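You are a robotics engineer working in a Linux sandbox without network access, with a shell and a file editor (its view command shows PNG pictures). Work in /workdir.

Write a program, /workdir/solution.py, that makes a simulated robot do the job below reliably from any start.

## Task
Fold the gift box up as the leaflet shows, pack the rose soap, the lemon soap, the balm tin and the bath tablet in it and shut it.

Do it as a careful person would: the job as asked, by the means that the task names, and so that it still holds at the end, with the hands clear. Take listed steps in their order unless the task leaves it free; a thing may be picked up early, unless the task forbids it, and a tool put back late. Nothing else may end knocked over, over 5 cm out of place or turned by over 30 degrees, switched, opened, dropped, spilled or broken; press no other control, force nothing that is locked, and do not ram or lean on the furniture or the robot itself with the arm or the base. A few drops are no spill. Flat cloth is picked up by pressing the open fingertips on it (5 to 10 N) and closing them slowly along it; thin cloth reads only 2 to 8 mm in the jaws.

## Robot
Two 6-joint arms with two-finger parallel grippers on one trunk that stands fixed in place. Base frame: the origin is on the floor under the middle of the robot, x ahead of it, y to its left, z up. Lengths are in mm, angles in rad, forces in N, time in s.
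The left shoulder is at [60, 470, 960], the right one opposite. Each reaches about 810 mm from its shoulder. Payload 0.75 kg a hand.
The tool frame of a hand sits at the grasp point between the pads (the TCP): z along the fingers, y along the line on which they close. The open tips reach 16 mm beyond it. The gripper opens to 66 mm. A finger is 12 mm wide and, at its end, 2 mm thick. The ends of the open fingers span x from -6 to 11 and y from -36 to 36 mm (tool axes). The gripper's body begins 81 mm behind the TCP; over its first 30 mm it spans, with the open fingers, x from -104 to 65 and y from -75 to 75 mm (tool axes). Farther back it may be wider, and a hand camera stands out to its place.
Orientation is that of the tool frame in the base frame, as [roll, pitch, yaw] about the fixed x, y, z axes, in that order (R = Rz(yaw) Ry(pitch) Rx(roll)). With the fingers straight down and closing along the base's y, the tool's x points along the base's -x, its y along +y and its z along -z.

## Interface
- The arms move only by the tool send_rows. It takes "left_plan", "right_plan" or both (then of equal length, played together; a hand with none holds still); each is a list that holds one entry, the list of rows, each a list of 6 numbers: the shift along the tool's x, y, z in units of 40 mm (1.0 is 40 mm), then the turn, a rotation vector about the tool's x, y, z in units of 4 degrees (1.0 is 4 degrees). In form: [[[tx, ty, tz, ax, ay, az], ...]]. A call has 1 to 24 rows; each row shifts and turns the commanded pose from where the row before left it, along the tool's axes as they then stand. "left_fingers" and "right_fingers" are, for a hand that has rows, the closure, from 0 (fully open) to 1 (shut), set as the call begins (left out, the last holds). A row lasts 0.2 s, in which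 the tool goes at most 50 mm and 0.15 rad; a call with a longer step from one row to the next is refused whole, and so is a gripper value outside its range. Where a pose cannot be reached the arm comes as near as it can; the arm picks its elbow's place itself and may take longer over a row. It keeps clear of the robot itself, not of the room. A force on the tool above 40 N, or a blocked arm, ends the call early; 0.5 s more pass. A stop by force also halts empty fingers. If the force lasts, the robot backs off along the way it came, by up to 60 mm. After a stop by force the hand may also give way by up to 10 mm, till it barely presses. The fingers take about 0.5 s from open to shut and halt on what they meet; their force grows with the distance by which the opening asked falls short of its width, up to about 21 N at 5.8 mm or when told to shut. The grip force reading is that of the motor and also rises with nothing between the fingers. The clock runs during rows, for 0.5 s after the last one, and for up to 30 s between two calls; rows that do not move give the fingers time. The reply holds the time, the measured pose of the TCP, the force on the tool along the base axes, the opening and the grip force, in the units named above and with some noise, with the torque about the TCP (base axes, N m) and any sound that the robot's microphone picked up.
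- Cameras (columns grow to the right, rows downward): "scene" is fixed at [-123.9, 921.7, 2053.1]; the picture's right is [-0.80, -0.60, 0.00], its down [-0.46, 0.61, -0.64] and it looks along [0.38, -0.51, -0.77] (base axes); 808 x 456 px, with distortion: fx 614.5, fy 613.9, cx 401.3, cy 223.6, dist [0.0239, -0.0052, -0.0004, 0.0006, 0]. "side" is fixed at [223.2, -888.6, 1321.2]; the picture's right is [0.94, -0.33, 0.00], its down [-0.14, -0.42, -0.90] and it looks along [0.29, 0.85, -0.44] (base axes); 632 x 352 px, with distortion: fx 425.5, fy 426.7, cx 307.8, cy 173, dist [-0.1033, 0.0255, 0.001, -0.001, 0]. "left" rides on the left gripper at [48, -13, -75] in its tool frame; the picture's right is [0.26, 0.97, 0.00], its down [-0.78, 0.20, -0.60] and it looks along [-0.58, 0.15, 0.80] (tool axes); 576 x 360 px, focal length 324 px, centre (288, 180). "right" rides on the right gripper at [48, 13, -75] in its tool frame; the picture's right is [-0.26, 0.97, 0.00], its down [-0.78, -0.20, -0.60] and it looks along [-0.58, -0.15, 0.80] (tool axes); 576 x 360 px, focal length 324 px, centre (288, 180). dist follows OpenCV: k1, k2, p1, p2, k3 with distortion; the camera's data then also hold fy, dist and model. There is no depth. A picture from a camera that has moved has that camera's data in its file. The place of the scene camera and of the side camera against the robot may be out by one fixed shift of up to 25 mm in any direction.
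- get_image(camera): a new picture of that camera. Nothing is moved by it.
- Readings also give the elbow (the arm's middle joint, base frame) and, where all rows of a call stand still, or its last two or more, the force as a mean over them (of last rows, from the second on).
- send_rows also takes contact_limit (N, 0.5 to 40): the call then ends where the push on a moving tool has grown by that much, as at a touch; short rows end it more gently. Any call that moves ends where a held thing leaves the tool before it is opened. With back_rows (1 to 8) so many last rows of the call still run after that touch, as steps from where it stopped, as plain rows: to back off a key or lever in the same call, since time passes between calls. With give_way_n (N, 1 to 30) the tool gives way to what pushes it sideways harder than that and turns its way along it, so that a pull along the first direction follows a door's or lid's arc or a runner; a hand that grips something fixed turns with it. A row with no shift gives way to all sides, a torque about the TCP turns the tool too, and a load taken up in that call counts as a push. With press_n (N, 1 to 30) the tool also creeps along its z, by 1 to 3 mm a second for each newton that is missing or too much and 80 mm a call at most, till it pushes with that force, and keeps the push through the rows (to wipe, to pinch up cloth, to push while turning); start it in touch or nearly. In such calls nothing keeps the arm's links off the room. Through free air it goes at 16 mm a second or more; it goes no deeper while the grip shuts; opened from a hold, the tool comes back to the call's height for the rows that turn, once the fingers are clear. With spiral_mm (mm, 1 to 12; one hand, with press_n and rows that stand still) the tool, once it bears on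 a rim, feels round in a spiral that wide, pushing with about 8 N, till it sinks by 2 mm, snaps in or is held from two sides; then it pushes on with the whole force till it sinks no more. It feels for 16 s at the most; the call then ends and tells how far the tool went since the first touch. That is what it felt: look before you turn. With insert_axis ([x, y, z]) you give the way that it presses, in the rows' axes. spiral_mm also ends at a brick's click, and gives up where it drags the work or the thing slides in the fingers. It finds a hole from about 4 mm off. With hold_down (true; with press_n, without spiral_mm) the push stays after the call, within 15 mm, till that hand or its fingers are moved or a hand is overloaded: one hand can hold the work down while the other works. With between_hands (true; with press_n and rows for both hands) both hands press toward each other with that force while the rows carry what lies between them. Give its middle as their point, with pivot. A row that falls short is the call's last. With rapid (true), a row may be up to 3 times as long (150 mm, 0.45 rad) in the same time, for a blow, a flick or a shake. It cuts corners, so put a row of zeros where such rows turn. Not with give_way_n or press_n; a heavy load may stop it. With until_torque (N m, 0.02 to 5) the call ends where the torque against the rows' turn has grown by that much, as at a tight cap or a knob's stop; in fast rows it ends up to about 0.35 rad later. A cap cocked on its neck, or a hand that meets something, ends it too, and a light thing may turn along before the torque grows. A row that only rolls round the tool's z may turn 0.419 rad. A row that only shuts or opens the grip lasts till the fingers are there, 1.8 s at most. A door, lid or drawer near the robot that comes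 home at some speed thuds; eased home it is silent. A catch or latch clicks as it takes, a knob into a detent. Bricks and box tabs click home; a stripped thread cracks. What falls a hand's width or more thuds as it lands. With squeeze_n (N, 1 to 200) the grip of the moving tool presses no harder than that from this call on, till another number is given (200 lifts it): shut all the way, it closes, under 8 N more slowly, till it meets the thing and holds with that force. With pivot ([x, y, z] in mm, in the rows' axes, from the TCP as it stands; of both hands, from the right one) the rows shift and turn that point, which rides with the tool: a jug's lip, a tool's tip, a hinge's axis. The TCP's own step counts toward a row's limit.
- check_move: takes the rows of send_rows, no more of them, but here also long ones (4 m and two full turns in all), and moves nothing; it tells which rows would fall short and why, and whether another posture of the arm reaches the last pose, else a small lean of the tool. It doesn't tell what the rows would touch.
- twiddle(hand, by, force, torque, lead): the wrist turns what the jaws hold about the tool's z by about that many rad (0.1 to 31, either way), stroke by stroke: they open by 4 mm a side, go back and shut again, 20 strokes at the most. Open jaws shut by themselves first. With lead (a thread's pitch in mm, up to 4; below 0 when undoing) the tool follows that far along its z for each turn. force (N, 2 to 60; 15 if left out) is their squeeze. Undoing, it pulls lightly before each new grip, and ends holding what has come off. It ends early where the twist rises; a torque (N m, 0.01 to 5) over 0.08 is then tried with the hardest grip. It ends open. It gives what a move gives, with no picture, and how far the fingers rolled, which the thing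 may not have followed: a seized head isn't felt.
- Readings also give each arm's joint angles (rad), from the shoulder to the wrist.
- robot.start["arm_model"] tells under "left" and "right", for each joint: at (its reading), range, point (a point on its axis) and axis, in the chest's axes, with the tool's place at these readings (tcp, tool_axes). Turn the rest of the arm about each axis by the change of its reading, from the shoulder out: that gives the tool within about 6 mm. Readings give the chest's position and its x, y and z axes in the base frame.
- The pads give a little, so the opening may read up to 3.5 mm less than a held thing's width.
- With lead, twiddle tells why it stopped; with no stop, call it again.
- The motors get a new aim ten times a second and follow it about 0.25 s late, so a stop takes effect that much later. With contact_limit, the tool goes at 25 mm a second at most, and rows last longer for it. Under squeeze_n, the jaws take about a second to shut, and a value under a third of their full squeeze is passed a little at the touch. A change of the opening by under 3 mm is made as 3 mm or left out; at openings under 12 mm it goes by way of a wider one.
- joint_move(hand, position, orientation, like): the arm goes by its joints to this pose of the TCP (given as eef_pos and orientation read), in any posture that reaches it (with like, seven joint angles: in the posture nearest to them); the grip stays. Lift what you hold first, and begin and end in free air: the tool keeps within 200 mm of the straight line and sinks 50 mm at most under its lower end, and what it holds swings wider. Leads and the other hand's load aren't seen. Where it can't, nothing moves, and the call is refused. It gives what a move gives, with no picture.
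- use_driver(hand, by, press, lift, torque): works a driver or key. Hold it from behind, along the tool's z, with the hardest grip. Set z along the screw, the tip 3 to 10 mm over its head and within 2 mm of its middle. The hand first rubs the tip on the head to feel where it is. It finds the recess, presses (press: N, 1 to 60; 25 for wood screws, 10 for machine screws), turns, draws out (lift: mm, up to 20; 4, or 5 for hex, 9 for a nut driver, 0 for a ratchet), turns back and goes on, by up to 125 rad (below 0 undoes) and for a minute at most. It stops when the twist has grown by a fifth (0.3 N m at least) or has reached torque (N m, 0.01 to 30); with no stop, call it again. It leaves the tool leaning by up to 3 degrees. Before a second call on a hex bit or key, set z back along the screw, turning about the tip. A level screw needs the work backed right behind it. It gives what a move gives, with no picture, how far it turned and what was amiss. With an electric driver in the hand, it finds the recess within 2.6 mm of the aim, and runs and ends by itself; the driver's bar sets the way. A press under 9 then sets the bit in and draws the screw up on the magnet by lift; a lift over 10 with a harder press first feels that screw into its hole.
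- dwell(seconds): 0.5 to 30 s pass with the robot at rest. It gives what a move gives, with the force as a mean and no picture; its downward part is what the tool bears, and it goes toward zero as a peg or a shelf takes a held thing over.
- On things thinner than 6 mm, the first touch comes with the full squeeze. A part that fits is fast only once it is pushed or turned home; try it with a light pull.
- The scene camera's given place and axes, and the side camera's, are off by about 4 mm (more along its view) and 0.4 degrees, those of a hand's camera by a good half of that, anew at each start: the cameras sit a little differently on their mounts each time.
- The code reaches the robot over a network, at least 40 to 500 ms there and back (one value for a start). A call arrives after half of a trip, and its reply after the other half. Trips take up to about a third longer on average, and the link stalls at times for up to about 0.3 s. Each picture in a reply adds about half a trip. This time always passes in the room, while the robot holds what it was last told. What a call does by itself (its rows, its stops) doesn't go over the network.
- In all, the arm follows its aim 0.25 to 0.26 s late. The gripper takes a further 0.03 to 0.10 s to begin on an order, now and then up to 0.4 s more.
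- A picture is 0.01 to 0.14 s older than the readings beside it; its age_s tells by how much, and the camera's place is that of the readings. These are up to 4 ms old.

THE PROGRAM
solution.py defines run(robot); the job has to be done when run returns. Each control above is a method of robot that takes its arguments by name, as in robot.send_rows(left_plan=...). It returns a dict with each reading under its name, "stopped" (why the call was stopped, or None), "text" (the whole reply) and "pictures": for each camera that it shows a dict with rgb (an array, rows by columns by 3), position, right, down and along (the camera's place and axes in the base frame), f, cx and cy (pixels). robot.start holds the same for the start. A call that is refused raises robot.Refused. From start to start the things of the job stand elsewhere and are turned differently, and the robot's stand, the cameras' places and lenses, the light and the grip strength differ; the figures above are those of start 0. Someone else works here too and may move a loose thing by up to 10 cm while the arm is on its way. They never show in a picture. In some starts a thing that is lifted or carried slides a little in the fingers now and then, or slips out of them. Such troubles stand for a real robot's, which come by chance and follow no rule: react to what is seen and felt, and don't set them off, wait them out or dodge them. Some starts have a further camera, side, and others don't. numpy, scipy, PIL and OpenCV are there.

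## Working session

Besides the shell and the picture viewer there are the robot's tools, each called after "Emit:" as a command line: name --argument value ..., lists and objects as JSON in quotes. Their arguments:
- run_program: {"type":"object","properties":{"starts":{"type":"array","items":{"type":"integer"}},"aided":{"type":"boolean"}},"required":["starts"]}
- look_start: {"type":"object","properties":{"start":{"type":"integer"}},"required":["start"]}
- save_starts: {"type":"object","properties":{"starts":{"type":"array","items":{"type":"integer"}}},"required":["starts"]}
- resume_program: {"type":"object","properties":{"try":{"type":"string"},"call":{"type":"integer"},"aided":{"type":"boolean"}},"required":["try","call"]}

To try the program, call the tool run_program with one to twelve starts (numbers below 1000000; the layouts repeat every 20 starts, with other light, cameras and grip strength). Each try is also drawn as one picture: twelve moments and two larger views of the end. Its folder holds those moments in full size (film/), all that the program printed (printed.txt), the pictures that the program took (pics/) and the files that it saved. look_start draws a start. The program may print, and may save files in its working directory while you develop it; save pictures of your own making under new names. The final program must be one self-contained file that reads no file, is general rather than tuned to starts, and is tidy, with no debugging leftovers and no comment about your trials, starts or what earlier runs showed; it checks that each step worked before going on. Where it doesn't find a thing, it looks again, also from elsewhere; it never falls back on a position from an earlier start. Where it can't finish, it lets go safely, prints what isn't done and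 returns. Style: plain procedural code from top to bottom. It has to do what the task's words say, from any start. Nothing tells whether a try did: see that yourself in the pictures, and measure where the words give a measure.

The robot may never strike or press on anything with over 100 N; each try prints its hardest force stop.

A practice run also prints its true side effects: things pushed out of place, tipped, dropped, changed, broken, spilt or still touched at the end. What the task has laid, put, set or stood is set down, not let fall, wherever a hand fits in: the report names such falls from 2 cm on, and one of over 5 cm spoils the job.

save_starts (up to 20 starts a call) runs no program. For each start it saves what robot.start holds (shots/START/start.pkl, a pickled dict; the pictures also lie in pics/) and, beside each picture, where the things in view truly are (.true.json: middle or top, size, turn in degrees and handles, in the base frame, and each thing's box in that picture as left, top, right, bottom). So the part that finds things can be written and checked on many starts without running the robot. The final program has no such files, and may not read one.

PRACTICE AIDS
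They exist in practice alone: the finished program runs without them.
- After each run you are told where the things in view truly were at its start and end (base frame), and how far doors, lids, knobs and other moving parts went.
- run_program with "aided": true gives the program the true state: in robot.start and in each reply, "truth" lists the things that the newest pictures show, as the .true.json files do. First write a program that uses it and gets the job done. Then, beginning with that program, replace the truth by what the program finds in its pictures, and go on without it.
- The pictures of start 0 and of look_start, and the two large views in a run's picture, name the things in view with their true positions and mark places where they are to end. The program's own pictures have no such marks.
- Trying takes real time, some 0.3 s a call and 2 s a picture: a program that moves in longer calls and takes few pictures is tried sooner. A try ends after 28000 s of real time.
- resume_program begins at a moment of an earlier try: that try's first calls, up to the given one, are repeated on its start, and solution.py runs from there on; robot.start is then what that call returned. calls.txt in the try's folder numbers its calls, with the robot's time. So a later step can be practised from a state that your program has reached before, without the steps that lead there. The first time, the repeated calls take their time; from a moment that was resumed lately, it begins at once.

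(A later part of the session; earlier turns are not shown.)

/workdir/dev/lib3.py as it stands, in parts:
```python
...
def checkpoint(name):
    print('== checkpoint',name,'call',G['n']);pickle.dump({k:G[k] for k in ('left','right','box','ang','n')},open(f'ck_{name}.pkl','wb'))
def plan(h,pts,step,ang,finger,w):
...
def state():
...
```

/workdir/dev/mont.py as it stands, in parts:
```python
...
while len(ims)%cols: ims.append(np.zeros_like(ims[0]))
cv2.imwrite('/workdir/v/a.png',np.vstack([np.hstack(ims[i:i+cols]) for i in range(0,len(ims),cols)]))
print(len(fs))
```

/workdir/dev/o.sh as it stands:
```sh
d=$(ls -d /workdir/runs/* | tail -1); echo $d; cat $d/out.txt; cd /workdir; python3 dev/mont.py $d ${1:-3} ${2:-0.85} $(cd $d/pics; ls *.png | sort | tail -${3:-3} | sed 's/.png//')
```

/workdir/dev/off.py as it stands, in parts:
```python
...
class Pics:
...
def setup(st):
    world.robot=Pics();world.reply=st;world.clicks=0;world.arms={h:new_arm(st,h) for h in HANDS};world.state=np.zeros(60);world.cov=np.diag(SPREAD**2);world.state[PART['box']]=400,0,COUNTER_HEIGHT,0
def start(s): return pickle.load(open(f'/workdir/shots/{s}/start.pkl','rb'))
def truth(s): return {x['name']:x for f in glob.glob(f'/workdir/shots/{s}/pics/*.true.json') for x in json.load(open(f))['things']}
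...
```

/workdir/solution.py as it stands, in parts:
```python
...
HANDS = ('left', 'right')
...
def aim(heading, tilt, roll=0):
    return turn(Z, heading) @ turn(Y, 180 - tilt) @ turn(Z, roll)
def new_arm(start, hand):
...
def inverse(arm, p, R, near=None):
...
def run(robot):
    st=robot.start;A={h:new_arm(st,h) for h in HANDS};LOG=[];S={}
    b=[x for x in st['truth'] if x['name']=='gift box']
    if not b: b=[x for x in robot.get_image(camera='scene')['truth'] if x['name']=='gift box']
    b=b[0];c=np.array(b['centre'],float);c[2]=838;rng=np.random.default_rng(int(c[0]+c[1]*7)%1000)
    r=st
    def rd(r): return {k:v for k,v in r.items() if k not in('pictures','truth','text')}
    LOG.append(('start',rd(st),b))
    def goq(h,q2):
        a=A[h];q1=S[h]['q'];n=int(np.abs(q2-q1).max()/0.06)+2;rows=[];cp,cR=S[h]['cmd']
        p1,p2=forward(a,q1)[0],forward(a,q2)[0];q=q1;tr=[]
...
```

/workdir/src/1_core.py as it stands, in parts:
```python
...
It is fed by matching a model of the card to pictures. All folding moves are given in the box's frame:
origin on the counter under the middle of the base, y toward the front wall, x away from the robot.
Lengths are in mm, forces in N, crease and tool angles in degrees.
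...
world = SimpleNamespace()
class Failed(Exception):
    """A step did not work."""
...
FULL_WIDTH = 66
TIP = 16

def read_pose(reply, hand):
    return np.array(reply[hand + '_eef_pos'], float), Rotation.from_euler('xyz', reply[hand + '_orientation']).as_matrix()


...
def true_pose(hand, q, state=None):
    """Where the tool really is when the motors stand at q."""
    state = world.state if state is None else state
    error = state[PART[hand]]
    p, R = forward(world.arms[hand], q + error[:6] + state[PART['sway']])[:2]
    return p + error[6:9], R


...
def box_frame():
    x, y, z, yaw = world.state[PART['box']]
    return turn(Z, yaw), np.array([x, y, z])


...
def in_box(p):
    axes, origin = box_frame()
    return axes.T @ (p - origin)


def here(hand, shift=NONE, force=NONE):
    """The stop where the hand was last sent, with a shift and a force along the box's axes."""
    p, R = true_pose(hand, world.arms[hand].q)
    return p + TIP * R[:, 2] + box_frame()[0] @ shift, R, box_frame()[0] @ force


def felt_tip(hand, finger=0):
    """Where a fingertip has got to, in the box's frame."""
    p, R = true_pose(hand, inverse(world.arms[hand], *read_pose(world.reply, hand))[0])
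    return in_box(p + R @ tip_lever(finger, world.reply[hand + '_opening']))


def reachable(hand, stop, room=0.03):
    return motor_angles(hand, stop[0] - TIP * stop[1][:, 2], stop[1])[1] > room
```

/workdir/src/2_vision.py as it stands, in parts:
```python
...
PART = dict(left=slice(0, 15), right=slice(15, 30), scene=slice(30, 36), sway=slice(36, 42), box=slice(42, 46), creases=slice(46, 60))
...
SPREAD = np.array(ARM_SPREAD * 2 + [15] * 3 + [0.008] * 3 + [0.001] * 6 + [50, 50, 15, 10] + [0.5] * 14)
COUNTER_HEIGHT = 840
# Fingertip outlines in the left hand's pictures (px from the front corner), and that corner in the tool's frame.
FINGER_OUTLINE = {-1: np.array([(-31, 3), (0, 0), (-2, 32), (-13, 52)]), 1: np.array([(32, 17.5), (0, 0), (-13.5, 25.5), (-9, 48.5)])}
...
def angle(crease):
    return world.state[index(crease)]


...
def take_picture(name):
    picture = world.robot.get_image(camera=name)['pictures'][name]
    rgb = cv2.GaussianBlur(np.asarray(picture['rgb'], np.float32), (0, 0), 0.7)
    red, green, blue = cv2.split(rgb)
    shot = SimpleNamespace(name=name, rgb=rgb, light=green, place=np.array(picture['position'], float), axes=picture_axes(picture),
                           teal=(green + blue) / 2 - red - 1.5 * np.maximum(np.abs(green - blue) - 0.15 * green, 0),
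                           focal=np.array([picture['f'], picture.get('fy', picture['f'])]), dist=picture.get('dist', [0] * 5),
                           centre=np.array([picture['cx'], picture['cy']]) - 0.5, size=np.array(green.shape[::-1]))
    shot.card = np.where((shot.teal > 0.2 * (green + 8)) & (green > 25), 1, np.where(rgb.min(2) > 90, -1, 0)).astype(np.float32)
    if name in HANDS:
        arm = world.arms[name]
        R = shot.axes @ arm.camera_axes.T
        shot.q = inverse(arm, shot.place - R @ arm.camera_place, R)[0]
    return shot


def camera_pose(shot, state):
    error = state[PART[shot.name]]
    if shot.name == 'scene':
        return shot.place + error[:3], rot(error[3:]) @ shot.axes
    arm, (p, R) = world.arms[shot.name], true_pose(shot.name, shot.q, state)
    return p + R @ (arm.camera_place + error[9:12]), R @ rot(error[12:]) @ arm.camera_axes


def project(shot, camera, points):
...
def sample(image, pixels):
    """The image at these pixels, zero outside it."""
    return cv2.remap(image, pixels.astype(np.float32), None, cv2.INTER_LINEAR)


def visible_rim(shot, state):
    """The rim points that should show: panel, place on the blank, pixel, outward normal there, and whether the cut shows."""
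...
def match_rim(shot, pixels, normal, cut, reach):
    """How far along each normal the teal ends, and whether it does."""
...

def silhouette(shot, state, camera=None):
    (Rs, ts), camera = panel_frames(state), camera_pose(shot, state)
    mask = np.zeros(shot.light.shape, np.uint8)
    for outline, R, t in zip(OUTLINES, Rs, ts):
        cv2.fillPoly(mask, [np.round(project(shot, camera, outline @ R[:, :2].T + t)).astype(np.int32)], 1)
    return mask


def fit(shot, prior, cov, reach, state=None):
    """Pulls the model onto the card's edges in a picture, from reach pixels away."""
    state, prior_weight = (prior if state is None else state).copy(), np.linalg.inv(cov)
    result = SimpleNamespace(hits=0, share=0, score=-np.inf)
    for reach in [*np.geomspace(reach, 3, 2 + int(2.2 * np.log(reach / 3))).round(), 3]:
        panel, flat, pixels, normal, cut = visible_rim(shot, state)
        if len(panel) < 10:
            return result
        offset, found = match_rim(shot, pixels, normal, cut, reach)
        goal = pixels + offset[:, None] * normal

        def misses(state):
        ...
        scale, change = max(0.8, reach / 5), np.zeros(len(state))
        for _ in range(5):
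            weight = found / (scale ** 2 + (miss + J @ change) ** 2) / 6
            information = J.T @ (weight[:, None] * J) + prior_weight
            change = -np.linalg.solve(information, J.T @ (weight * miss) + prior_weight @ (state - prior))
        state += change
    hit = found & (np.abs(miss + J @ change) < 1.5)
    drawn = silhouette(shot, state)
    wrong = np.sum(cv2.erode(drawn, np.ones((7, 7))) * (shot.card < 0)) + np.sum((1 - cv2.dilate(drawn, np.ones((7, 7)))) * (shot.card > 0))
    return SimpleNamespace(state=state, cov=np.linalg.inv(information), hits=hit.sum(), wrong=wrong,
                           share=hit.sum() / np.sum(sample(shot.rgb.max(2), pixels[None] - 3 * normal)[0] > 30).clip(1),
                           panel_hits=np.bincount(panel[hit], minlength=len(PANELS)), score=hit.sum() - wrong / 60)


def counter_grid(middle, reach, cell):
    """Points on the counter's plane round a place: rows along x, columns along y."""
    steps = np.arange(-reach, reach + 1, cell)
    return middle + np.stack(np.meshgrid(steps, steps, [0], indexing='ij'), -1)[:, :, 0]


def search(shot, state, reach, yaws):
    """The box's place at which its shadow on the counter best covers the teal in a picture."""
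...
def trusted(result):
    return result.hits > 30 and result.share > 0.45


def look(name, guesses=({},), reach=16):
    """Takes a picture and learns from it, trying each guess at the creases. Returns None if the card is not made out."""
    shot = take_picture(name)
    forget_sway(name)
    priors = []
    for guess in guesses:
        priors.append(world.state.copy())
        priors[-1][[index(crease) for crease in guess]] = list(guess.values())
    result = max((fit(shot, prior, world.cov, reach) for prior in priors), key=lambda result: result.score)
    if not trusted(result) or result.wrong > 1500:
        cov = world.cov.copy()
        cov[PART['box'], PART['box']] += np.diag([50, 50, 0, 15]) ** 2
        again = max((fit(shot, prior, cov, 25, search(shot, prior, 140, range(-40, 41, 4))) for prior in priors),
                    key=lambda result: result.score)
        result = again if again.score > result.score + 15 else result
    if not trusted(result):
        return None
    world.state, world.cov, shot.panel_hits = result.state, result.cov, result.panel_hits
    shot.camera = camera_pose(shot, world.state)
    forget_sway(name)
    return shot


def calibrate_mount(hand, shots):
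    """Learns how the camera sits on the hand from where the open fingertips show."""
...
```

```bash
cd /workdir; python3 - <<'E'
import re
s=open('src/2_vision.py').read()
s=s.replace("""    wrong = np.sum(cv2.erode(drawn, np.ones((7, 7))) * (shot.card < 0)) + np.sum((1 - cv2.dilate(drawn, np.ones((7, 7)))) * (shot.card > 0))
    return SimpleNamespace(state=state, cov=np.linalg.inv(information), hits=hit.sum(), wrong=wrong,
""","""    missing = np.sum(cv2.erode(drawn, np.ones((7, 7))) * (shot.card < 0))
    extra = np.sum((1 - cv2.dilate(drawn, np.ones((7, 7)))) * (shot.card > 0))
    return SimpleNamespace(state=state, cov=np.linalg.inv(information), hits=hit.sum(), missing=missing / max(drawn.sum(), 1),
""").replace("score=hit.sum() - wrong / 60)","score=hit.sum() - (missing + extra) / 60)").replace("result.wrong > 1500","result.missing > 0.1").replace("SimpleNamespace(hits=0, share=0, score=-np.inf)","SimpleNamespace(hits=0, share=0, missing=1, score=-np.inf)")
s=s.replace("""def silhouette(shot, state, camera=None):""","def silhouette(shot, state):")
open('src/2_vision.py','w').write(s)
E
cat > src/3_survey.py <<'E'
# ---------------------------------------------------------------- getting about and looking round

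def travel(hand, stop, height, finger=0, width=None):
    """Goes up to a height over the counter, across, and down to a stop."""
    level = box_frame()[1][2] + height
    now = here(hand)
    stops = [(np.r_[p[:2], level], R, NONE) for p, R, _ in (now, stop) if p[2] < level - 5]
    stops = [s for s in stops if reachable(hand, s, 0)]
    move(hand, stops + [stop], finger, width, step=45)


def park(hand):
    travel(hand, (np.array([270, 430 * SIDE[hand], COUNTER_HEIGHT + 230]), aim(0, 0), NONE), 170, width=FULL_WIDTH)


def viewpoint(hand, target, R, distance):
    """A stop from which the hand's camera sees a point of the box's frame above the fingertips, drawn in till it is in reach."""
    arm = world.arms[hand]
    p, R, force = at(target - R @ (arm.camera_place + distance * np.array([-0.42, 0.13 * SIDE[hand], 0.9]) - TIP * Z), R)
    for _ in range(40):
        if reachable(hand, (p, R), 0.1):
            break
        inward = (arm.shoulder - p) * (1, 1, 0)
        p = p + 8 * inward / np.linalg.norm(inward)
    return p, R, force


def view(hand, target, R, distance=230, height=110, **options):
    travel(hand, viewpoint(hand, target, R, distance), height, width=FULL_WIDTH)
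    return look(hand, **options)


def heading_to(hand, target):
    """The direction from a shoulder to a point, in the box's frame."""
    x, y, _ = target - in_box(world.arms[hand].shoulder)
    return np.degrees(np.arctan2(y, x))


def find_blank():
    for attempt in range(3):
        shot = take_picture('scene')
        result = fit(shot, search(shot, world.state, 400, range(-45, 46, 3)), world.cov, 8)
        if trusted(result) and result.hits > 200:
            world.state, world.cov = result.state, result.cov
            return
        for hand in HANDS:
            travel(hand, (np.array([200, (520 + 100 * attempt) * SIDE[hand], COUNTER_HEIGHT + 260]), aim(30 * SIDE[hand], 0), NONE), 200)
    raise Failed('the flat box was not found')


def calibrate(hand):
    """Learns an arm's errors from several views of the flat blank."""
    shots, side = [], SIDE[hand]
    views = [((-20, -20), 0, 5, 0, 330), ((-40, 60), -25, 25, 90, 290), ((-40, -60), -25, 25, -80, 290), ((-30, 40), 10, 0, -40, 250),
             ((-40, -120), -10, 35, -60, 300), ((-40, 0), 0, 15, 60, 300)]
    for (x, y), swing, tilt, roll, distance in views:
        target = np.array([x, y, 0])
        R = aim(heading_to(hand, target) + swing * side, tilt, roll * side)
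        shot = view(hand, target, R, distance, 150, reach=(60, 30, 20)[min(len(shots), 2)])
        if shot:
            shots.append(shot)
        if len(shots) == 4:
            calibrate_mount(hand, shots)
            return shots
    raise Failed(f'the {hand} camera did not make out the flat box')


def begin(robot):
    world.robot, world.reply, world.clicks = robot, robot.start, 0
    world.arms = {hand: new_arm(robot.start, hand) for hand in HANDS}
    world.state, world.cov = np.zeros(len(SPREAD)), np.diag(SPREAD ** 2)
    world.state[PART['box']] = 450, 0, COUNTER_HEIGHT, 0
    for hand in HANDS:
        world.reply = robot.joint_move(hand=hand, position=robot.start[hand + '_eef_pos'], orientation=robot.start[hand + '_orientation'],
                                       like=robot.start[hand + '_joint angles'])


E
cat > dev/dbg.py <<'E'
# ======== development only
import pickle,zlib,base64,builtins,traceback
np.set_printoptions(precision=1,suppress=True,linewidth=200)
_f=open('out.txt','w');D=SimpleNamespace(n=0,ang={},say=1,box=None,things={},shots=[],res=None,pend='')
def say(*a): builtins.print(*a,file=_f,flush=True)
def print(*a): builtins.print(*a);say('PRINT',*a)
SIM={'front wall':'front','wall top':'top','inner wall':'inner','back wall':'back','lid':'lid','lid flap':'flap','left side':'far','right side':'near','left front ear':'far front ear','right front ear':'near front ear','left back ear':'far back ear','right back ear':'near back ear','left lid wing':'far wing','right lid wing':'near wing'}
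def short(n): return n if ' ' not in n else ''.join(w[0] for w in n.split())
def note(r):
    D.fresh={}
    for x in r.get('truth') or []:
        D.things[x['name']]=x
        if x['name']=='gift box':
            b=(*x['centre'][:2],x['yaw']%360-180,x['tilt'])
            if D.box is None or np.abs(np.array(b)-D.box).max()>1.5: D.box=b;D.pend+=' box(%.0f,%.0f y%.0f t%.0f)'%b
        elif x['name'][9:] in SIM and 'now' in x:
            n=SIM[x['name'][9:]];D.fresh[n]=x['now']
            if abs(x['now']-D.ang.get(n,0))>1.5: D.ang[n]=x['now'];D.pend+=f" {short(n)}={x['now']:.0f}"
def pend(): s=D.pend;D.pend='';return s
class Spy:
    def __init__(s,robot): s.r=robot;s.start=robot.start;s.Refused=robot.Refused
    def __getattr__(s,k):
        def call(**a):
            D.n+=1;r=getattr(s.r,k)(**a);note(r)
            if k=='get_image': D.pic=r['pictures'][a['camera']]
            else:
                ex=[l for l in r['text'].split('\n') if l.strip() and not l.startswith(('left','right','time','chest','truth'))]
                if ex: D.pend+=' !!'+' '.join(ex)[:160]
            return r
        return call
_move,_look,_grip,_fit,_take=move,look,grip,fit,take_picture
def move(hand,stops,finger=0,width=None,step=25,*a,**k):
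    try: _move(hand,stops,finger,width,step,*a,**k)
    finally:
        w=in_box(stops[-1][0]);e=felt_tip(hand,finger)-w
        if D.say and (step<20 or D.pend or np.abs(e).max()>6): say(f"{D.n} {hand[0]}{w.round().astype(int).tolist()} e{e.round().astype(int).tolist()} o{world.reply[hand+'_opening']:.0f}".replace(', ',' ')+pend())
def grip(hand,width,*a,**k):
    r=_grip(hand,width,*a,**k)
    if D.say: say(f'{D.n} grip {hand[0]} {width:.0f}->{r:.1f}'+pend())
    return r
def fit(*a,**k):
    r=_fit(*a,**k);D.res.append(r) if D.res is not None else 0;return r
def take_picture(name):
    D.shot=_take(name);D.shots.append((D.n,name,D.pic,world.state.copy(),world.cov.copy(),dict(D.ang),dict(D.fresh),world.arms[name].force if name in HANDS else NONE));return D.shot
def overlay(shot,state):
    im=np.ascontiguousarray(shot.rgb[...,::-1].clip(0,255).astype(np.uint8));pa,fl,px,nr,cut=visible_rim(shot,state)
    if len(px):
        o,f=match_rim(shot,px,nr,cut,3)
        for u,g in zip(px,f&(np.abs(o)<1.5)): cv2.circle(im,tuple(int(v) for v in np.round(u)),1,(0,255,255) if g else (0,0,255),-1)
    return im
def look(name,*a,**k):
    D.res=[];b=world.state[PART['box']].copy();s=_look(name,*a,**k);r=max(D.res,key=lambda r:r.score)
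    d=' '.join(f'{short(n)}={angle(n):.0f}/{v:.0f}' for n,v in D.fresh.items() if abs(angle(n)-v)>3.5)
    say(f"{D.n} LOOK {name} {'' if s else 'FAILED '}n{len(D.res)} hits{r.hits} {r.share:.2f} m{r.missing:.2f} {world.state[PART['box']]} d{world.state[PART['box']]-b} {d}"+pend())
    cv2.imwrite(f'ov_{D.n:03d}.jpg',overlay(D.shot,world.state));D.res=None;return s
def peek(c='side'):
    r=world.robot.get_image(camera=c);cv2.imwrite(f'ov_{D.n:03d}.jpg',np.asarray(r['pictures'][c]['rgb'])[...,::-1]);say(D.n,'peek'+pend())
def angles(): say('   ',' '.join(f'{short(k)}={v:.0f}({angle(k):.0f})' for k,v in D.ang.items()))
def checkpoint(name):
    say('== checkpoint',name,'call',D.n);pickle.dump(({k:v for k,v in vars(world).items() if k not in('robot','reply')},D.n,D.ang,D.box),open(f'ck_{name}.pkl','wb'))
def run(robot):
    robot=Spy(robot);note(robot.start)
    try:
        if CK:
            w,D.n,D.ang,D.box=pickle.loads(zlib.decompress(base64.b64decode(CK)));vars(world).update(w);world.robot=robot;world.reply=robot.start
        test(robot)
    except Exception: say(traceback.format_exc()[-900:]);peek('scene')
    pickle.dump((vars(world).get('arms'),D.shots),open('shots.pkl','wb'))
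E
cat > dev/b.sh <<'E'
#!/bin/sh
# usage: b.sh [ck.pkl] < test code
cd /workdir
cat src/*.py dev/dbg.py > solution.py
python3 -c "
import sys,zlib,base64
print('CK=%r'%(base64.b64encode(zlib.compress(open(sys.argv[1],'rb').read())) if len(sys.argv)>1 else None))" $1 >> solution.py
cat >> solution.py
python3 -m py_compile solution.py
E
cat > dev/m.py <<'E'
import sys,glob,cv2,numpy as np
# m.py rundir cols scale [first last | list]
d=sorted(glob.glob('/workdir/runs/'+sys.argv[1]+'*'))[-1];cols=int(sys.argv[2]);sc=float(sys.argv[3]);f=sorted(glob.glob(d+'/ov_*.jpg'))
if len(sys.argv)>4:
    a=sys.argv[4]
    if ':' in a: lo,hi=[int(v) if v else None for v in a.split(':')];f=[x for x in f if (lo or 0)<=int(x[-7:-4])<=(hi or 999)]
    else: f=[d+'/ov_%03d.jpg'%int(v) for v in sys.argv[4:]]
ims=[]
for x in f:
    im=cv2.resize(cv2.imread(x),(int(576*sc),int(360*sc)),interpolation=cv2.INTER_AREA);cv2.putText(im,x[-7:-4],(2,14),0,.5,(255,0,255),2);ims.append(im)
ims+=[ims[0]*0]*(-len(ims)%cols);cv2.imwrite('/workdir/v/a.png',np.vstack([np.hstack(ims[i:i+cols]) for i in range(0,len(ims),cols)]))
E
sh dev/b.sh <<'E'
def test(robot):
    begin(robot);find_blank()
    for h in HANDS: park(h)
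    for h in HANDS: calibrate(h);park(h)
    checkpoint('cal');D.say=0
    for h,y,hd in (('right',-150,60),('left',50,-70)):
        for w,tilt,roll in ((50,0,0),(50,20,0),(50,45,0),(50,60,0),(50,-12,0),(50,20,90),(50,40,90),(50,20,-90),(50,40,-90),(50,25,120),(0,0,0),(0,40,0)):
            R=aim(hd,tilt,roll*(1 if roll!=120 else -SIDE[h]))
            if not reachable(h,at((-20,y,0),R)): continue
            f=0 if roll==0 else -int(np.sign(R[2,1]))
            travel(h,at((-20,y,25),R),60,f,w);e0=felt_tip(h,f)-(-20,y,25);o=''
            for F in (8,20):
                move(h,[at((-20,y,5),R),at((-20,y,3),R,-F*Z)][F>10:],f,step=8,rest=1)
                p,Rm=true_pose(h,inverse(world.arms[h],*read_pose(world.reply,h))[0])
                o+=f" | z {in_box(p)[2]-3:.1f} tip {felt_tip(h,f)[2]-3:.1f} o {world.reply[h+'_opening']:.1f} F {world.reply[h+'_wrist_force'][2]:.0f}"
            say(h,w,tilt,roll,'down',np.round(-Rm[2],2).tolist(),'e',e0,o,pend())
        park(h)
E
cat > dev/fake.py <<'E'
"""fake robot: follows its commands exactly; pictures are blank"""
import numpy as np,pickle
from scipy.spatial.transform import Rotation
class Fake:
    class Refused(Exception): pass
    def __init__(s,st): s.start=st;s.r={k:v for k,v in st.items() if k not in('pictures','arm_model')};s.r['stopped']=None;s.r['text']='';s.rows=0;s.calls=0
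    def joint_move(s,**k): return dict(s.r)
    def dwell(s,**k): return dict(s.r)
    def get_image(s,camera): return dict(pictures={camera:s.start['pictures'][camera]})
    def send_rows(s,**k):
        s.calls+=1
        for h in('left','right'):
            if h+'_plan' not in k: continue
            p=np.array(s.r[h+'_eef_pos'],float);R=Rotation.from_euler('xyz',s.r[h+'_orientation']);rows=k[h+'_plan'][0];assert 0<len(rows)<=24
            for row in rows:
                row=np.array(row,float);assert np.linalg.norm(row[:3])*40<=50 and np.linalg.norm(row[3:])*np.radians(4)<=.15
                p=p+R.apply(row[:3]*40);R=R*Rotation.from_rotvec(row[3:]*np.radians(4))
            s.r[h+'_eef_pos']=list(p);s.r[h+'_orientation']=list(R.as_euler('xyz'))
            if h+'_fingers' in k: s.r[h+'_opening']=66*(1-k[h+'_fingers'])
        s.rows+=len(rows);return dict(s.r)
E
cat > /tmp/t.py <<'E'
import sys,os;sys.path.insert(0,'/workdir/dev');from fake import *;os.chdir('/tmp')
g={};exec(open('/workdir/solution.py').read(),g)
def look(h,**k):
    w=g['world'];g['say'](h,g['felt_tip'](h),np.degrees(w.arms[h].q));return 1
g['look']=look;g['calibrate_mount']=lambda *a:0
for s in(5,15): g['run'](Fake(pickle.load(open(f'/workdir/shots/{s}/start.pkl','rb'))))
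E
python3 /tmp/t.py; grep -v down /tmp/out.txt | grep -v ' e\[' | head -40
```

```text
left [-115.7   84.5  208.6] [63.7 34.2 41.3 -0.3 99.6  3.1]
left [ 22.9 163.1 154.9] [  40.6   23.6   72.9   18.4   65.8 -137.8]
left [-119.3   -4.4  173.1] [64.2 35.2 50.7 10.6 71.4 54.1]
left [-111.4   80.2  155. ] [64.  39.3 44.4 -0.  96.4 55.4]
right [-114.   -76.2  205.5] [-52.5  -0.   92.    0.4  83.   -4.8]
right [ 20.4 -45.7 147.7] [-35.   14.5  86.8 -19.8  61.9 141.9]
right [-134.5  -92.5  165.7] [-47.6 -14.8 118.9 -12.2  53.3 -51. ]
right [-90.9  57.5 147.6] [-59.4  31.4  58.2   0.   90.4 -56.5]
== checkpoint cal call 19
Traceback (most recent call last):
  File "<string>", line 741, in run
  File "<string>", line 755, in test
  File "<string>", line 607, in travel
  File "<string>", line 708, in move
  File "<string>", line 200, in move
  File "<string>", line 153, in plan
Failed: the right hand cannot reach [ 386. -240.  863.]

46 peek
left [-219.5  211.9  208.3] [63.3 32.8 44.3 -0.2 97.9  2.4]
left [-54.6 229.8 169.3] [  44.7   43.    40.3   15.8   77.2 -129.7]
left [-197.1  110.4  173.3] [63.2 40.6 41.7 10.8 75.1 53.9]
left [-206.4  201.7  155.3] [63.1 41.7 40.7  0.  97.6 54.2]
right [-123.9  -52.9  205.5] [-33.3  -5.4  98.7   0.5  81.7  -5.4]
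right [ -2.6 -56.1 146.9] [-14.6   6.9  98.  -21.2  59.4 145.8]
right [-138.9  -67.3  165.2] [-26.6 -19.3 123.5 -12.1  53.3 -51.2]
right [-85.   70.4 138. ] [-41.5  22.5  73.2   0.   84.3 -57.1]
== checkpoint cal call 64
Traceback (most recent call last):
  File "<string>", line 741, in run
  File "<string>", line 755, in test
  File "<string>", line 607, in travel
  File "<string>", line 708, in move
  File "<string>", line 200, in move
  File "<string>", line 153, in plan
Failed: the right hand cannot reach [ 448. -384.  895.]

90 peek
```

```bash
cd /workdir; sed -i 's/if not reachable(h,at((-20,y,0),R)): continue/if not (reachable(h,at((-20,y,0),R),.2) and reachable(h,at((-20,y,40),R),.2)): continue/; s/(.right.,-150,60)/("right",-130,45)/' solution.py; python3 /tmp/t.py; grep -c down /tmp/out.txt; grep Failed /tmp/out.txt
```

```text
24
```

Emit:
run_program --starts '[5,38]' --aided true

```text
start 5: the program ran to its end; ended at 140 s after 59 calls; force stops 0; side effects: guest box is still touched; picture: runs/076_start5/film.png
truly, at the start (base frame, mm): gift box middle [410.0, -100.0, 839.0], turned 180.0 degrees; rose soap middle [441.0, 216.0, 847.0], turned -105.0 degrees; gift box inside top [410.0, -102.0, 841.0], turned 180.0 degrees; lemon soap middle [341.0, 139.0, 847.0], turned -80.0 degrees; balm tin middle [426.0, 142.0, 847.0], turned -7.0 degrees; bath tablet middle [355.0, 224.0, 847.0], turned -4.0 degrees; gift box right front ear middle [312.0, 5.0, 839.0], turned to -0.0 degrees (shut 90.0, open 0.0); gift box right side middle [312.0, -100.0, 839.0], turned to 0.0 degrees (shut 90.0, open 0.0); gift box front wall middle [410.0, 3.0, 839.0], turned to -0.0 degrees (shut 90.0, open 0.0); gift box wall top middle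 [410.0, 28.0, 839.0], turned to 0.0 degrees (shut 90.0, open 0.0); gift box inner wall middle [410.0, 52.0, 839.0], turned to 0.0 degrees (shut 90.0, open 0.0); gift box right back ear middle [312.0, -203.0, 839.0], turned to 0.0 degrees (shut 90.0, open 0.0); UV steriliser start button middle [543.0, 300.0, 868.0], slid to -0.0 (shut 0.0, open 2.0); gift box back wall middle [410.0, -204.0, 839.0], turned to -0.0 degrees (shut 90.0, open 0.0); gift box left front ear middle [508.0, 5.0, 839.0], turned to -0.0 degrees (shut 90.0, open 0.0); gift box left side middle [508.0, -100.0, 839.0], turned to 0.0 degrees (shut 90.0, open 0.0)
truly, at the end (base frame, mm): gift box middle [389.0, -110.0, 839.0], turned 179.0 degrees; rose soap middle [441.0, 216.0, 847.0], turned -105.0 degrees; gift box inside top [389.0, -112.0, 841.0], turned 179.0 degrees; lemon soap middle [341.0, 139.0, 847.0], turned -80.0 degrees; balm tin middle [426.0, 142.0, 847.0], turned -7.0 degrees; bath tablet middle [355.0, 224.0, 847.0], turned -4.0 degrees; gift box front wall middle [392.0, -7.0, 840.0], turned to 0.0 degrees (shut 90.0, open 0.0); gift box wall top middle [392.0, 18.0, 840.0], turned to 0.0 degrees (shut 90.0, open 0.0); gift box left side middle [487.0, -113.0, 840.0], turned to 0.1 degrees (shut 90.0, open 0.0); gift box inner wall middle [393.0, 42.0, 840.0], turned to 0.0 degrees (shut 90.0, open 0.0); gift box left front ear middle [490.0, -7.0, 840.0], turned to 0.0 degrees (shut 90.0, open 0.0); gift box right side middle [291.0, -108.0, 840.0], turned to 0.1 degrees (shut 90.0, open 0.0); gift box right front ear middle [294.0, -2.0, 840.0], turned to 0.0 degrees (shut 90.0, open 0.0); gift box back wall middle [387.0, -213.0, 840.0], turned to 0.0 degrees (shut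 90.0, open 0.0); gift box left back ear middle [484.0, -215.0, 840.0], turned to 0.1 degrees (shut 90.0, open 0.0); gift box right back ear middle [289.0, -210.0, 840.0], turned to 0.1 degrees (shut 90.0, open 0.0)
truly, parts that move: gift box right front ear turns from 90 (shut) to 0 (open) degrees: -0 at the start, -0 to -0 on the way, 0 at the end; gift box right side turns from 90 (shut) to 0 (open) degrees: 0 at the start, 0 to 0.1 on the way, 0.1 at the end; gift box front wall turns from 90 (shut) to 0 (open) degrees: -0 at the start, -0 to -0 on the way, 0 at the end; gift box wall top turns from 90 (shut) to 0 (open) degrees: 0 at the start, 0 to 0 on the way, 0 at the end; gift box inner wall turns from 90 (shut) to 0 (open) degrees: 0 at the start, 0 to 0 on the way, 0 at the end; gift box right back ear turns from 90 (shut) to 0 (open) degrees: 0 at the start, 0 to 0.1 on the way, 0.1 at the end; UV steriliser start button slides from 0 (shut) to 2 (open) mm: -0 at the start, -0 to -0 on the way, -0 at the end; gift box back wall turns from 90 (shut) to 0 (open) degrees: -0 at the start, -0.1 to -0 on the way, 0 at the end

start 38: the program ran to its end; ended at 215 s after 82 calls; force stops 0; side effects: none; picture: runs/076_start38/film.png
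truly, at the start (base frame, mm): gift box middle [397.0, -53.0, 839.0], turned 172.0 degrees; rose soap middle [425.0, 254.0, 847.0], turned -86.0 degrees; gift box inside top [397.0, -55.0, 841.0], turned 172.0 degrees; lemon soap middle [360.0, 174.0, 847.0], turned -72.0 degrees; balm tin middle [441.0, 183.0, 847.0], turned -8.0 degrees; bath tablet middle [340.0, 270.0, 847.0], turned -29.0 degrees; gift box right side middle [300.0, -40.0, 839.0], turned to 0.0 degrees (shut 90.0, open 0.0); gift box right back ear middle [286.0, -141.0, 839.0], turned to 0.0 degrees (shut 90.0, open 0.0); gift box back wall middle [383.0, -155.0, 839.0], turned to -0.0 degrees (shut 90.0, open 0.0); gift box right front ear middle [314.0, 65.0, 839.0], turned to -0.0 degrees (shut 90.0, open 0.0); gift box front wall middle [411.0, 49.0, 839.0], turned to -0.0 degrees (shut 90.0, open 0.0); gift box right lid wing middle [281.0, -243.0, 839.0], turned to 0.0 degrees (shut 90.0, open 0.0); gift box wall top middle [414.0, 74.0, 839.0], turned to 0.0 degrees (shut 90.0, open 0.0); gift box lid middle [369.0, -252.0, 839.0], turned to 0.0 degrees (shut 90.0, open 0.0); gift box left side middle [494.0, -66.0, 839.0], turned to 0.0 degrees (shut 90.0, open 0.0); gift box inner wall middle [418.0, 98.0, 839.0], turned to 0.0 degrees (shut 90.0, open 0.0)
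truly, at the end (base frame, mm): gift box middle [355.0, -56.0, 840.0], turned 177.0 degrees; rose soap middle [425.0, 254.0, 847.0], turned -86.0 degrees; gift box inside top [355.0, -57.0, 841.0], turned 177.0 degrees; lemon soap middle [360.0, 174.0, 847.0], turned -72.0 degrees; balm tin middle [441.0, 183.0, 847.0], turned -8.0 degrees; bath tablet middle [340.0, 270.0, 847.0], turned -29.0 degrees; gift box lid flap middle [337.0, -350.0, 840.0], turned to 0.0 degrees (shut 90.0, open 0.0); gift box right lid wing middle [255.0, -254.0, 840.0], turned to 0.1 degrees (shut 90.0, open 0.0); gift box lid middle [343.0, -257.0, 839.0], turned to 0.0 degrees (shut 90.0, open 0.0); gift box left lid wing middle [431.0, -265.0, 840.0], turned to 0.1 degrees (shut 90.0, open 0.0); wax pot's bail middle [575.0, -380.0, 899.0], turned to -0.0 degrees (shut 0.0, open 180.0); UV steriliser lid middle [599.0, 420.0, 905.0], turned to -0.0 degrees (shut 0.0, open 105.0); gift box right back ear middle [251.0, -152.0, 840.0], turned to 0.1 degrees (shut 90.0, open 0.0); gift box back wall middle [349.0, -159.0, 840.0], turned to -0.0 degrees (shut 90.0, open 0.0); UV steriliser middle [600.0, 420.0, 868.0], turned -90.0 degrees; gift box left back ear middle [447.0, -164.0, 840.0], turned to 0.0 degrees (shut 90.0, open 0.0)
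truly, parts that move: gift box right side turns from 90 (shut) to 0 (open) degrees: 0 at the start, 0 to 0.1 on the way, 0.1 at the end; gift box right back ear turns from 90 (shut) to 0 (open) degrees: 0 at the start, 0 to 0.1 on the way, 0.1 at the end; gift box back wall turns from 90 (shut) to 0 (open) degrees: -0 at the start, -0.1 to -0 on the way, -0 at the end; gift box right front ear turns from 90 (shut) to 0 (open) degrees: -0 at the start, -0 to 0.1 on the way, 0.1 at the end; gift box front wall turns from 90 (shut) to 0 (open) degrees: -0 at the start, -0 to 0.1 on the way, 0.1 at the end; gift box right lid wing turns from 90 (shut) to 0 (open) degrees: 0 at the start, 0 to 0.1 on the way, 0.1 at the end; gift box wall top turns from 90 (shut) to 0 (open) degrees: 0 at the start, 0 to 0 on the way, 0 at the end; gift box lid turns from 90 (shut) to 0 (open) degrees: 0 at the start, 0 to 0.2 on the way, 0 at the end
```

```bash
cd /workdir; cut -c1-190 runs/076_start5/out.txt; cut -c1-190 runs/076_start38/out.txt
```

```text
4 l[-140 519 233] e[0 0 0] o66 box(410,-100 y0 t0)
7 LOOK left n1 hits463 0.87 m0.00 [ 401.5 -108.4  835.2   -0.3] d[ -5.6 -18.3  -2.3   0.1] 
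10 LOOK left n1 hits328 0.78 m0.00 [ 398.4 -107.8  836.4   -0.1] d[-3.1  0.6  1.3  0.2] 
13 LOOK left n1 hits360 0.81 m0.00 [ 398.1 -106.5  837.5   -0.2] d[-0.3  1.3  1.1 -0.1] 
15 LOOK left n1 hits296 0.85 m0.00 [ 399.1 -106.   837.7   -0.3] d[ 0.9  0.5  0.1 -0.1] 
18 LOOK right n1 hits295 0.77 m0.00 [ 406.1 -104.1  838.     0. ] d[6.5 1.9 0.3 0.3] 
21 LOOK right n1 hits191 0.69 m0.00 [ 406.9 -103.5  838.7    0. ] d[0.8 0.7 0.6 0. ] 
24 LOOK right n1 hits321 0.80 m0.00 [ 406.3 -103.2  838.6   -0. ] d[-0.6  0.3 -0.1 -0.1] 
26 LOOK right n1 hits320 0.74 m0.01 [ 406.5 -102.9  838.7   -0. ] d[ 0.1  0.2  0.1 -0. ] 
== checkpoint cal call 27
right 50 0 0 down [0.0, 0.0, 1.0] e [-0.4 -0.3  0.4]  | z 17.6 tip 1.6 o 49.9 F 17 | z 17.6 tip 1.6 o 49.9 F 29 
right 50 20 0 down [0.35, 0.0, 0.94] e [-0.7  0.1  0.7]  | z 19.1 tip 4.1 o 49.9 F 24 | z 19.0 tip 4.0 o 49.9 F 35 
right 50 -12 0 down [-0.2, 0.0, 0.98] e [-0.2 -0.6  0.4]  | z 17.3 tip 1.6 o 49.9 F 19 | z 17.2 tip 1.5 o 49.9 F 29  box(406,-105 y0 t0)
right 50 20 90 down [0.0, -0.34, 0.94] e [-0.9 -0.2  0.1]  | z 25.2 tip 1.7 o 49.6 F 19 | z 25.0 tip 1.6 o 48.8 F 30 
right 50 20 -90 down [-0.0, 0.34, 0.94] e [-1.  -0.4  0.3]  | z 25.4 tip 1.9 o 49.5 F 18 | z 25.1 tip 1.7 o 48.8 F 28  box(396,-113 y-1 t0)
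right 50 25 120 down [-0.21, -0.37, 0.91] e [-0.9 -0.8  0.1]  | z 25.7 tip 2.0 o 49.6 F 19 | z 25.3 tip 1.8 o 48.8 F 30  box(389,-119 y-1 t0)
right 0 0 0 down [-0.0, 0.01, 1.0] e [-0.3 -1.   0.9]  | z 17.6 tip 1.6 o 0.0 F 15 | z 17.5 tip 1.5 o 0.0 F 28  box(396,-118 y-1 t0)
left 50 20 0 down [0.35, -0.0, 0.94] e [-1.1  0.2 -0.2]  | z 19.1 tip 4.1 o 49.9 F 16 | z 19.1 tip 4.1 o 49.9 F 28  box(391,-116 y-1 t0)
left 50 20 90 down [0.0, -0.34, 0.94] e [ 0.1  0.8 -1.2]  | z 25.4 tip 1.9 o 49.6 F 15 | z 25.1 tip 1.8 o 48.3 F 25  box(389,-110 y-1 t0)
Traceback (most recent call last):
  File "solution.py", line 741, in run
    test(robot)
    ~~~~^^^^^^^
  File "solution.py", line 755, in test
    travel(h,at((-20,y,25),R),60,f,w);e0=felt_tip(h,f)-(-20,y,25);o=''
    ~~~~~~^^^^^^^^^^^^^^^^^^^^^^^^^^^
  File "solution.py", line 607, in travel
    move(hand, stops + [stop], finger, width, step=45)
    ~~~~^^^^^^^^^^^^^^^^^^^^^^^^^^^^^^^^^^^^^^^^^^^^^^
  File "solution.py", line 708, in move
    try: _move(hand,stops,finger,width,step,*a,**k)
         ~~~~~^^^^^^^^^^^^^^^^^^^^^^^^^^^^^^^^^^^^^
  File "solution.py", line 200, in move
    plans = {hand: plan(hand, stops, finger, width, step)}
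                   ~~~~^^^^^^^^^^^^^^^^^^^^^^^^^^^^^^^^^^
  File "solution.py", line 153, in plan
    raise Failed(f'the {hand} hand cannot reach {np.round(p_end)}')
<run_path>.Failed: the left hand cannot reach [394. -75. 897.]

59 peek
4 l[-199 455 232] e[0 1 -1] o66 box(397,-53 y-8 t0)
7 LOOK left n1 hits332 0.80 m0.00 [392.5 -55.3 839.2  -7.9] d[-12.7  -7.9   1.4  -0.1] 
10 LOOK left n1 hits344 0.87 m0.00 [389.8 -55.8 837.9  -7.7] d[-2.7 -0.6 -1.3  0.2] 
13 LOOK left n1 hits319 0.79 m0.00 [389.6 -53.7 837.2  -7.8] d[-0.2  2.2 -0.7 -0.1] 
15 LOOK left n1 hits220 0.81 m0.00 [389.  -53.7 837.2  -7.8] d[-0.6  0.   0.   0. ] 
18 LOOK right n1 hits336 0.85 m0.00 [388.2 -54.1 837.9  -7.5] d[ 1.7  0.7 -1.   0.1] 
21 LOOK right n1 hits176 0.79 m0.00 [389.4 -52.9 838.4  -7.4] d[1.2 1.1 0.5 0.1] 
24 LOOK right n1 hits344 0.91 m0.00 [387.5 -52.3 838.8  -7.6] d[-1.8  0.6  0.3 -0.2] 
25 r[-91 46 134] e[0 0 8] o66
26 LOOK right n1 hits264 0.88 m0.00 [388.4 -52.5 838.9  -7.5] d[ 0.9 -0.2  0.1  0.1] 
== checkpoint cal call 27
right 50 0 0 down [0.0, 0.0, 1.0] e [0.7 1.2 1.3]  | z 16.8 tip 0.8 o 49.9 F 15 | z 16.7 tip 0.7 o 49.9 F 29 
right 50 20 0 down [0.35, -0.0, 0.94] e [-0.1 -0.7  1.2]  | z 18.6 tip 3.6 o 49.9 F 19 | z 18.5 tip 3.5 o 49.9 F 31  box(395,-55 y-8 t0)
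right 50 -12 0 down [-0.21, -0.0, 0.98] e [-0.3  0.9  1.1]  | z 16.9 tip 1.3 o 49.9 F 16 | z 16.8 tip 1.2 o 49.9 F 27  box(391,-58 y-8 t0)
right 50 20 90 down [-0.01, -0.34, 0.94] e [ 1.2 -0.6  0.4]  | z 24.6 tip 1.0 o 49.6 F 17 | z 24.2 tip 0.9 o 48.4 F 29 
right 50 20 -90 down [-0.0, 0.34, 0.94] e [-0.8  0.8  1. ]  | z 24.4 tip 0.9 o 49.0 F 14 | z 24.1 tip 0.7 o 48.4 F 29  box(383,-67 y-8 t0)
right 50 25 120 down [-0.21, -0.36, 0.91] e [ 0.5 -1.1  0.9]  | z 24.9 tip 1.4 o 49.3 F 16 | z 24.3 tip 1.1 o 48.1 F 26  box(376,-74 y-8 t0)
right 0 0 0 down [0.0, -0.0, 1.0] e [0.  0.7 0.5]  | z 16.9 tip 0.9 o 0.0 F 16 | z 16.8 tip 0.8 o 0.0 F 28  box(384,-75 y-8 t0)
left 50 20 0 down [0.35, 0.0, 0.94] e [ 0.1  0.4 -0.1]  | z 18.4 tip 3.3 o 49.9 F 18 | z 18.1 tip 3.1 o 49.9 F 28  box(383,-81 y-7 t0)
left 50 45 0 down [0.72, 0.0, 0.7] e [ 0.6 -0.3  0.8]  | z 18.5 tip 7.3 o 50.2 F 18 | z 18.2 tip 7.0 o 49.9 F 28  box(380,-75 y-7 t0)
left 50 60 0 down [0.88, 0.0, 0.48] e [-0.5  0.7  1.4]  | z 17.3 tip 9.6 o 49.9 F 16 | z 17.1 tip 9.3 o 49.9 F 27  box(377,-71 y-6 t0)
left 50 20 90 down [0.0, -0.35, 0.94] e [-1.8 -1.1  1.4]  | z 24.5 tip 1.0 o 49.3 F 15 | z 24.1 tip 0.7 o 48.4 F 28 
left 50 40 90 down [0.0, -0.64, 0.77] e [-1.1  0.1  0.4]  | z 29.3 tip 1.3 o 48.7 F 16 | z 28.3 tip 1.0 o 46.7 F 27 
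left 50 20 -90 down [-0.0, 0.35, 0.94] e [0.5 1.  0.1]  | z 24.4 tip 0.9 o 49.3 F 14 | z 24.2 tip 0.8 o 48.4 F 31  box(370,-57 y-5 t0)
left 50 40 -90 down [-0.01, 0.65, 0.76] e [-0.6 -0.2  0.7]  | z 29.3 tip 1.5 o 48.4 F 14 | z 28.4 tip 1.2 o 46.4 F 26 
left 50 25 120 down [-0.21, 0.37, 0.91] e [-0.3  1.1 -0.2]  | z 24.6 tip 1.1 o 49.3 F 16 | z 24.1 tip 0.8 o 48.1 F 29  box(368,-53 y-5 t0)
left 0 40 0 down [0.65, -0.01, 0.76] e [0.8 1.  0.7]  | z 18.5 tip 6.4 o 0.0 F 18 | z 18.2 tip 6.1 o 0.0 F 30  box(374,-61 y-6 t0)
```

```bash
cd /workdir; sed -i 's/^TIP = 16/TIP = 17/' src/1_core.py; cat > dev/load.py <<'E'
import sys;sys.path.insert(0,'/workdir/dev');from off import *
def shots_of(d):
    """(n,name,shot,state,cov,angles,fresh) of a debug run, with the state of the next picture as the fitted one"""
    arms,S=pickle.load(open(d+'/shots.pkl','rb'));world.arms=arms;world.robot=Pics();o=[]
    for n,name,pic,x,P,ang,fresh,F in S:
        world.robot.pic=pic;o.append((n,name,take_picture(name),x,P,ang,fresh,F))
    return o
def old_cal(s):
    st=start(s%20);L=pickle.load(open(f'/workdir/runs/075_start{s}/log.pkl','rb'));st=dict(L[0][1],pictures={h:dict(json.load(open(glob.glob(f'/workdir/runs/075_start{s}/pics/*{h}.json')[0]))) for h in HANDS})
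    for h in HANDS:
        x=[x for x in L if x[0]=='pic' and x[1]==h][0];st['pictures'][h]=x[2];st.update({k:v for k,v in x[3].items() if k.startswith(h)})
    setup(st);b=L[0][2];world.state[42:46]=*b['centre'][:2],838,b['yaw']%360-180;world.cov[42:46,42:46]=np.eye(4)*.2;shots=[]
    for h in HANDS:
        for k,x in enumerate([x for x in L if x[0]=='pic' and x[1]==h]):
            world.robot.pic=x[2];sh=look(h,reach=60 if k==0 else 25 if k<3 else 8)
            if sh: shots.append(sh)
    for sh in shots: sh.camera=camera_pose(sh,world.state)
    return shots,world.state.copy()
E
cat > /tmp/t.py <<'E'
import sys;sys.path.insert(0,'/workdir/dev');from load import *
C={s:old_cal(s) for s in(0,4,5,36)};pickle.dump(C,open('/tmp/C.pkl','wb'))
for s,(shots,x) in C.items():
    T=truth(s%20)
    for n in('rose soap','lemon soap','balm tin','bath tablet'):
        c=np.array(T[n]['centre'])+(0,0,9);V=[]
        for sh in shots:
            g=counter_grid(c,9,3);px=project(sh,sh.camera,g)
            if (px>0).all() and (px<sh.size).all() and ((c-sh.camera[0])@sh.camera[1][:,2]>50):
                v=np.median(sample(sh.rgb,px).reshape(-1,3),0)
                if v.max()>70: V.append(cv2.cvtColor(np.float32([[v]])/255,cv2.COLOR_RGB2HSV)[0,0]*(1,100,100))
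        print(s,n,np.array(V).round().astype(int).tolist()[:7])
for s in range(20):
    st=start(s);setup(st);world.robot.pic=st['pictures']['scene'];T=truth(s);b=T['gift box'];world.state[42:46]=*b['centre'][:2],838,b['yaw']%360-180;world.cov[42:46,42:46]=np.eye(4)*.2
    sh=take_picture('scene');r=fit(sh,world.state,world.cov,16);cam=camera_pose(sh,r.state);o=[]
    for n in('rose soap','lemon soap','balm tin','bath tablet'):
        if n in T:
            v=np.median(sample(sh.rgb,project(sh,cam,counter_grid(np.array(T[n]['centre'])+(0,0,9),6,3))).reshape(-1,3),0);o.append((cv2.cvtColor(np.float32([[v]])/255,cv2.COLOR_RGB2HSV)[0,0]*(1,100,100)).round().astype(int).tolist())
    print(s,o)
E
python3 /tmp/t.py
```

```text
0 rose soap [[349, 19, 85], [350, 17, 94], [349, 18, 82]]
0 lemon soap [[53, 38, 79], [50, 53, 71], [50, 38, 48], [53, 38, 90], [49, 55, 69], [49, 41, 82]]
0 balm tin [[219, 63, 62], [219, 59, 69], [219, 62, 66], [216, 58, 70], [222, 51, 65], [225, 40, 73], [223, 51, 64]]
0 bath tablet [[288, 28, 73]]
4 rose soap [[335, 13, 92]]
4 lemon soap [[55, 38, 89], [55, 38, 86], [54, 37, 83], [56, 38, 80], [57, 34, 93]]
4 balm tin [[217, 65, 73], [217, 64, 71], [221, 43, 76]]
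4 bath tablet [[272, 28, 82]]
5 rose soap [[360, 15, 90]]
5 lemon soap [[61, 30, 81], [49, 31, 93], [49, 29, 85]]
5 balm tin [[220, 38, 73], [223, 38, 74], [218, 45, 80], [220, 35, 68]]
5 bath tablet [[293, 21, 80], [293, 22, 73]]
36 rose soap [[346, 18, 77], [345, 17, 82], [346, 17, 84], [345, 17, 81], [346, 16, 85]]
36 lemon soap [[52, 38, 85], [51, 37, 82], [51, 36, 87]]
36 balm tin [[222, 45, 62], [223, 47, 65], [224, 41, 62], [222, 41, 66]]
36 bath tablet [[283, 28, 76], [283, 28, 73], [283, 28, 76]]
0 [[344, 17, 77], [52, 38, 77], [220, 50, 63], [281, 29, 72]]
1 [[332, 15, 82], [55, 33, 84], [220, 54, 69], [273, 31, 79]]
2 [[360, 16, 82], [47, 48, 70], [227, 32, 57], [297, 23, 70]]
3 [[336, 15, 82], [50, 45, 74], [225, 54, 55], [280, 41, 56]]
4 [[342, 16, 88], [51, 50, 77], [222, 52, 63], [277, 32, 76]]
5 [[353, 23, 71], [52, 46, 75], [219, 42, 71], [281, 27, 15]]
6 [[358, 18, 77], [50, 54, 70], [219, 40, 63], [289, 26, 68]]
7 [[337, 13, 84], [54, 31, 84], [221, 38, 75], [274, 28, 81]]
8 [[339, 13, 76], [54, 39, 67], [218, 52, 66], [274, 26, 74]]
9 [[347, 13, 82], [52, 51, 70], [219, 51, 66], [275, 31, 70]]
10 [[17, 9, 55], [49, 45, 88], [17, 9, 54], [285, 30, 80]]
11 [[315, 10, 76], [57, 39, 69], [221, 44, 69], [266, 34, 75]]
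12 [[344, 18, 76], [50, 51, 68], [223, 47, 65], [281, 36, 60]]
13 [[337, 22, 20], [44, 25, 27], [219, 60, 53], [272, 10, 51]]
14 [[327, 14, 85], [55, 32, 86], [219, 52, 76], [271, 29, 84]]
15 [[340, 12, 74], [58, 34, 75], [220, 47, 63], [280, 45, 39]]
16 [[343, 17, 79], [51, 37, 81], [220, 48, 65], [281, 29, 73]]
17 [[345, 14, 82], [50, 49, 68], [223, 66, 49], [281, 26, 76]]
18 [[350, 26, 68], [52, 39, 82], [220, 43, 68], [276, 42, 52]]
19 [[339, 14, 89], [319, 1, 17], [218, 45, 79], [282, 7, 11]]
```

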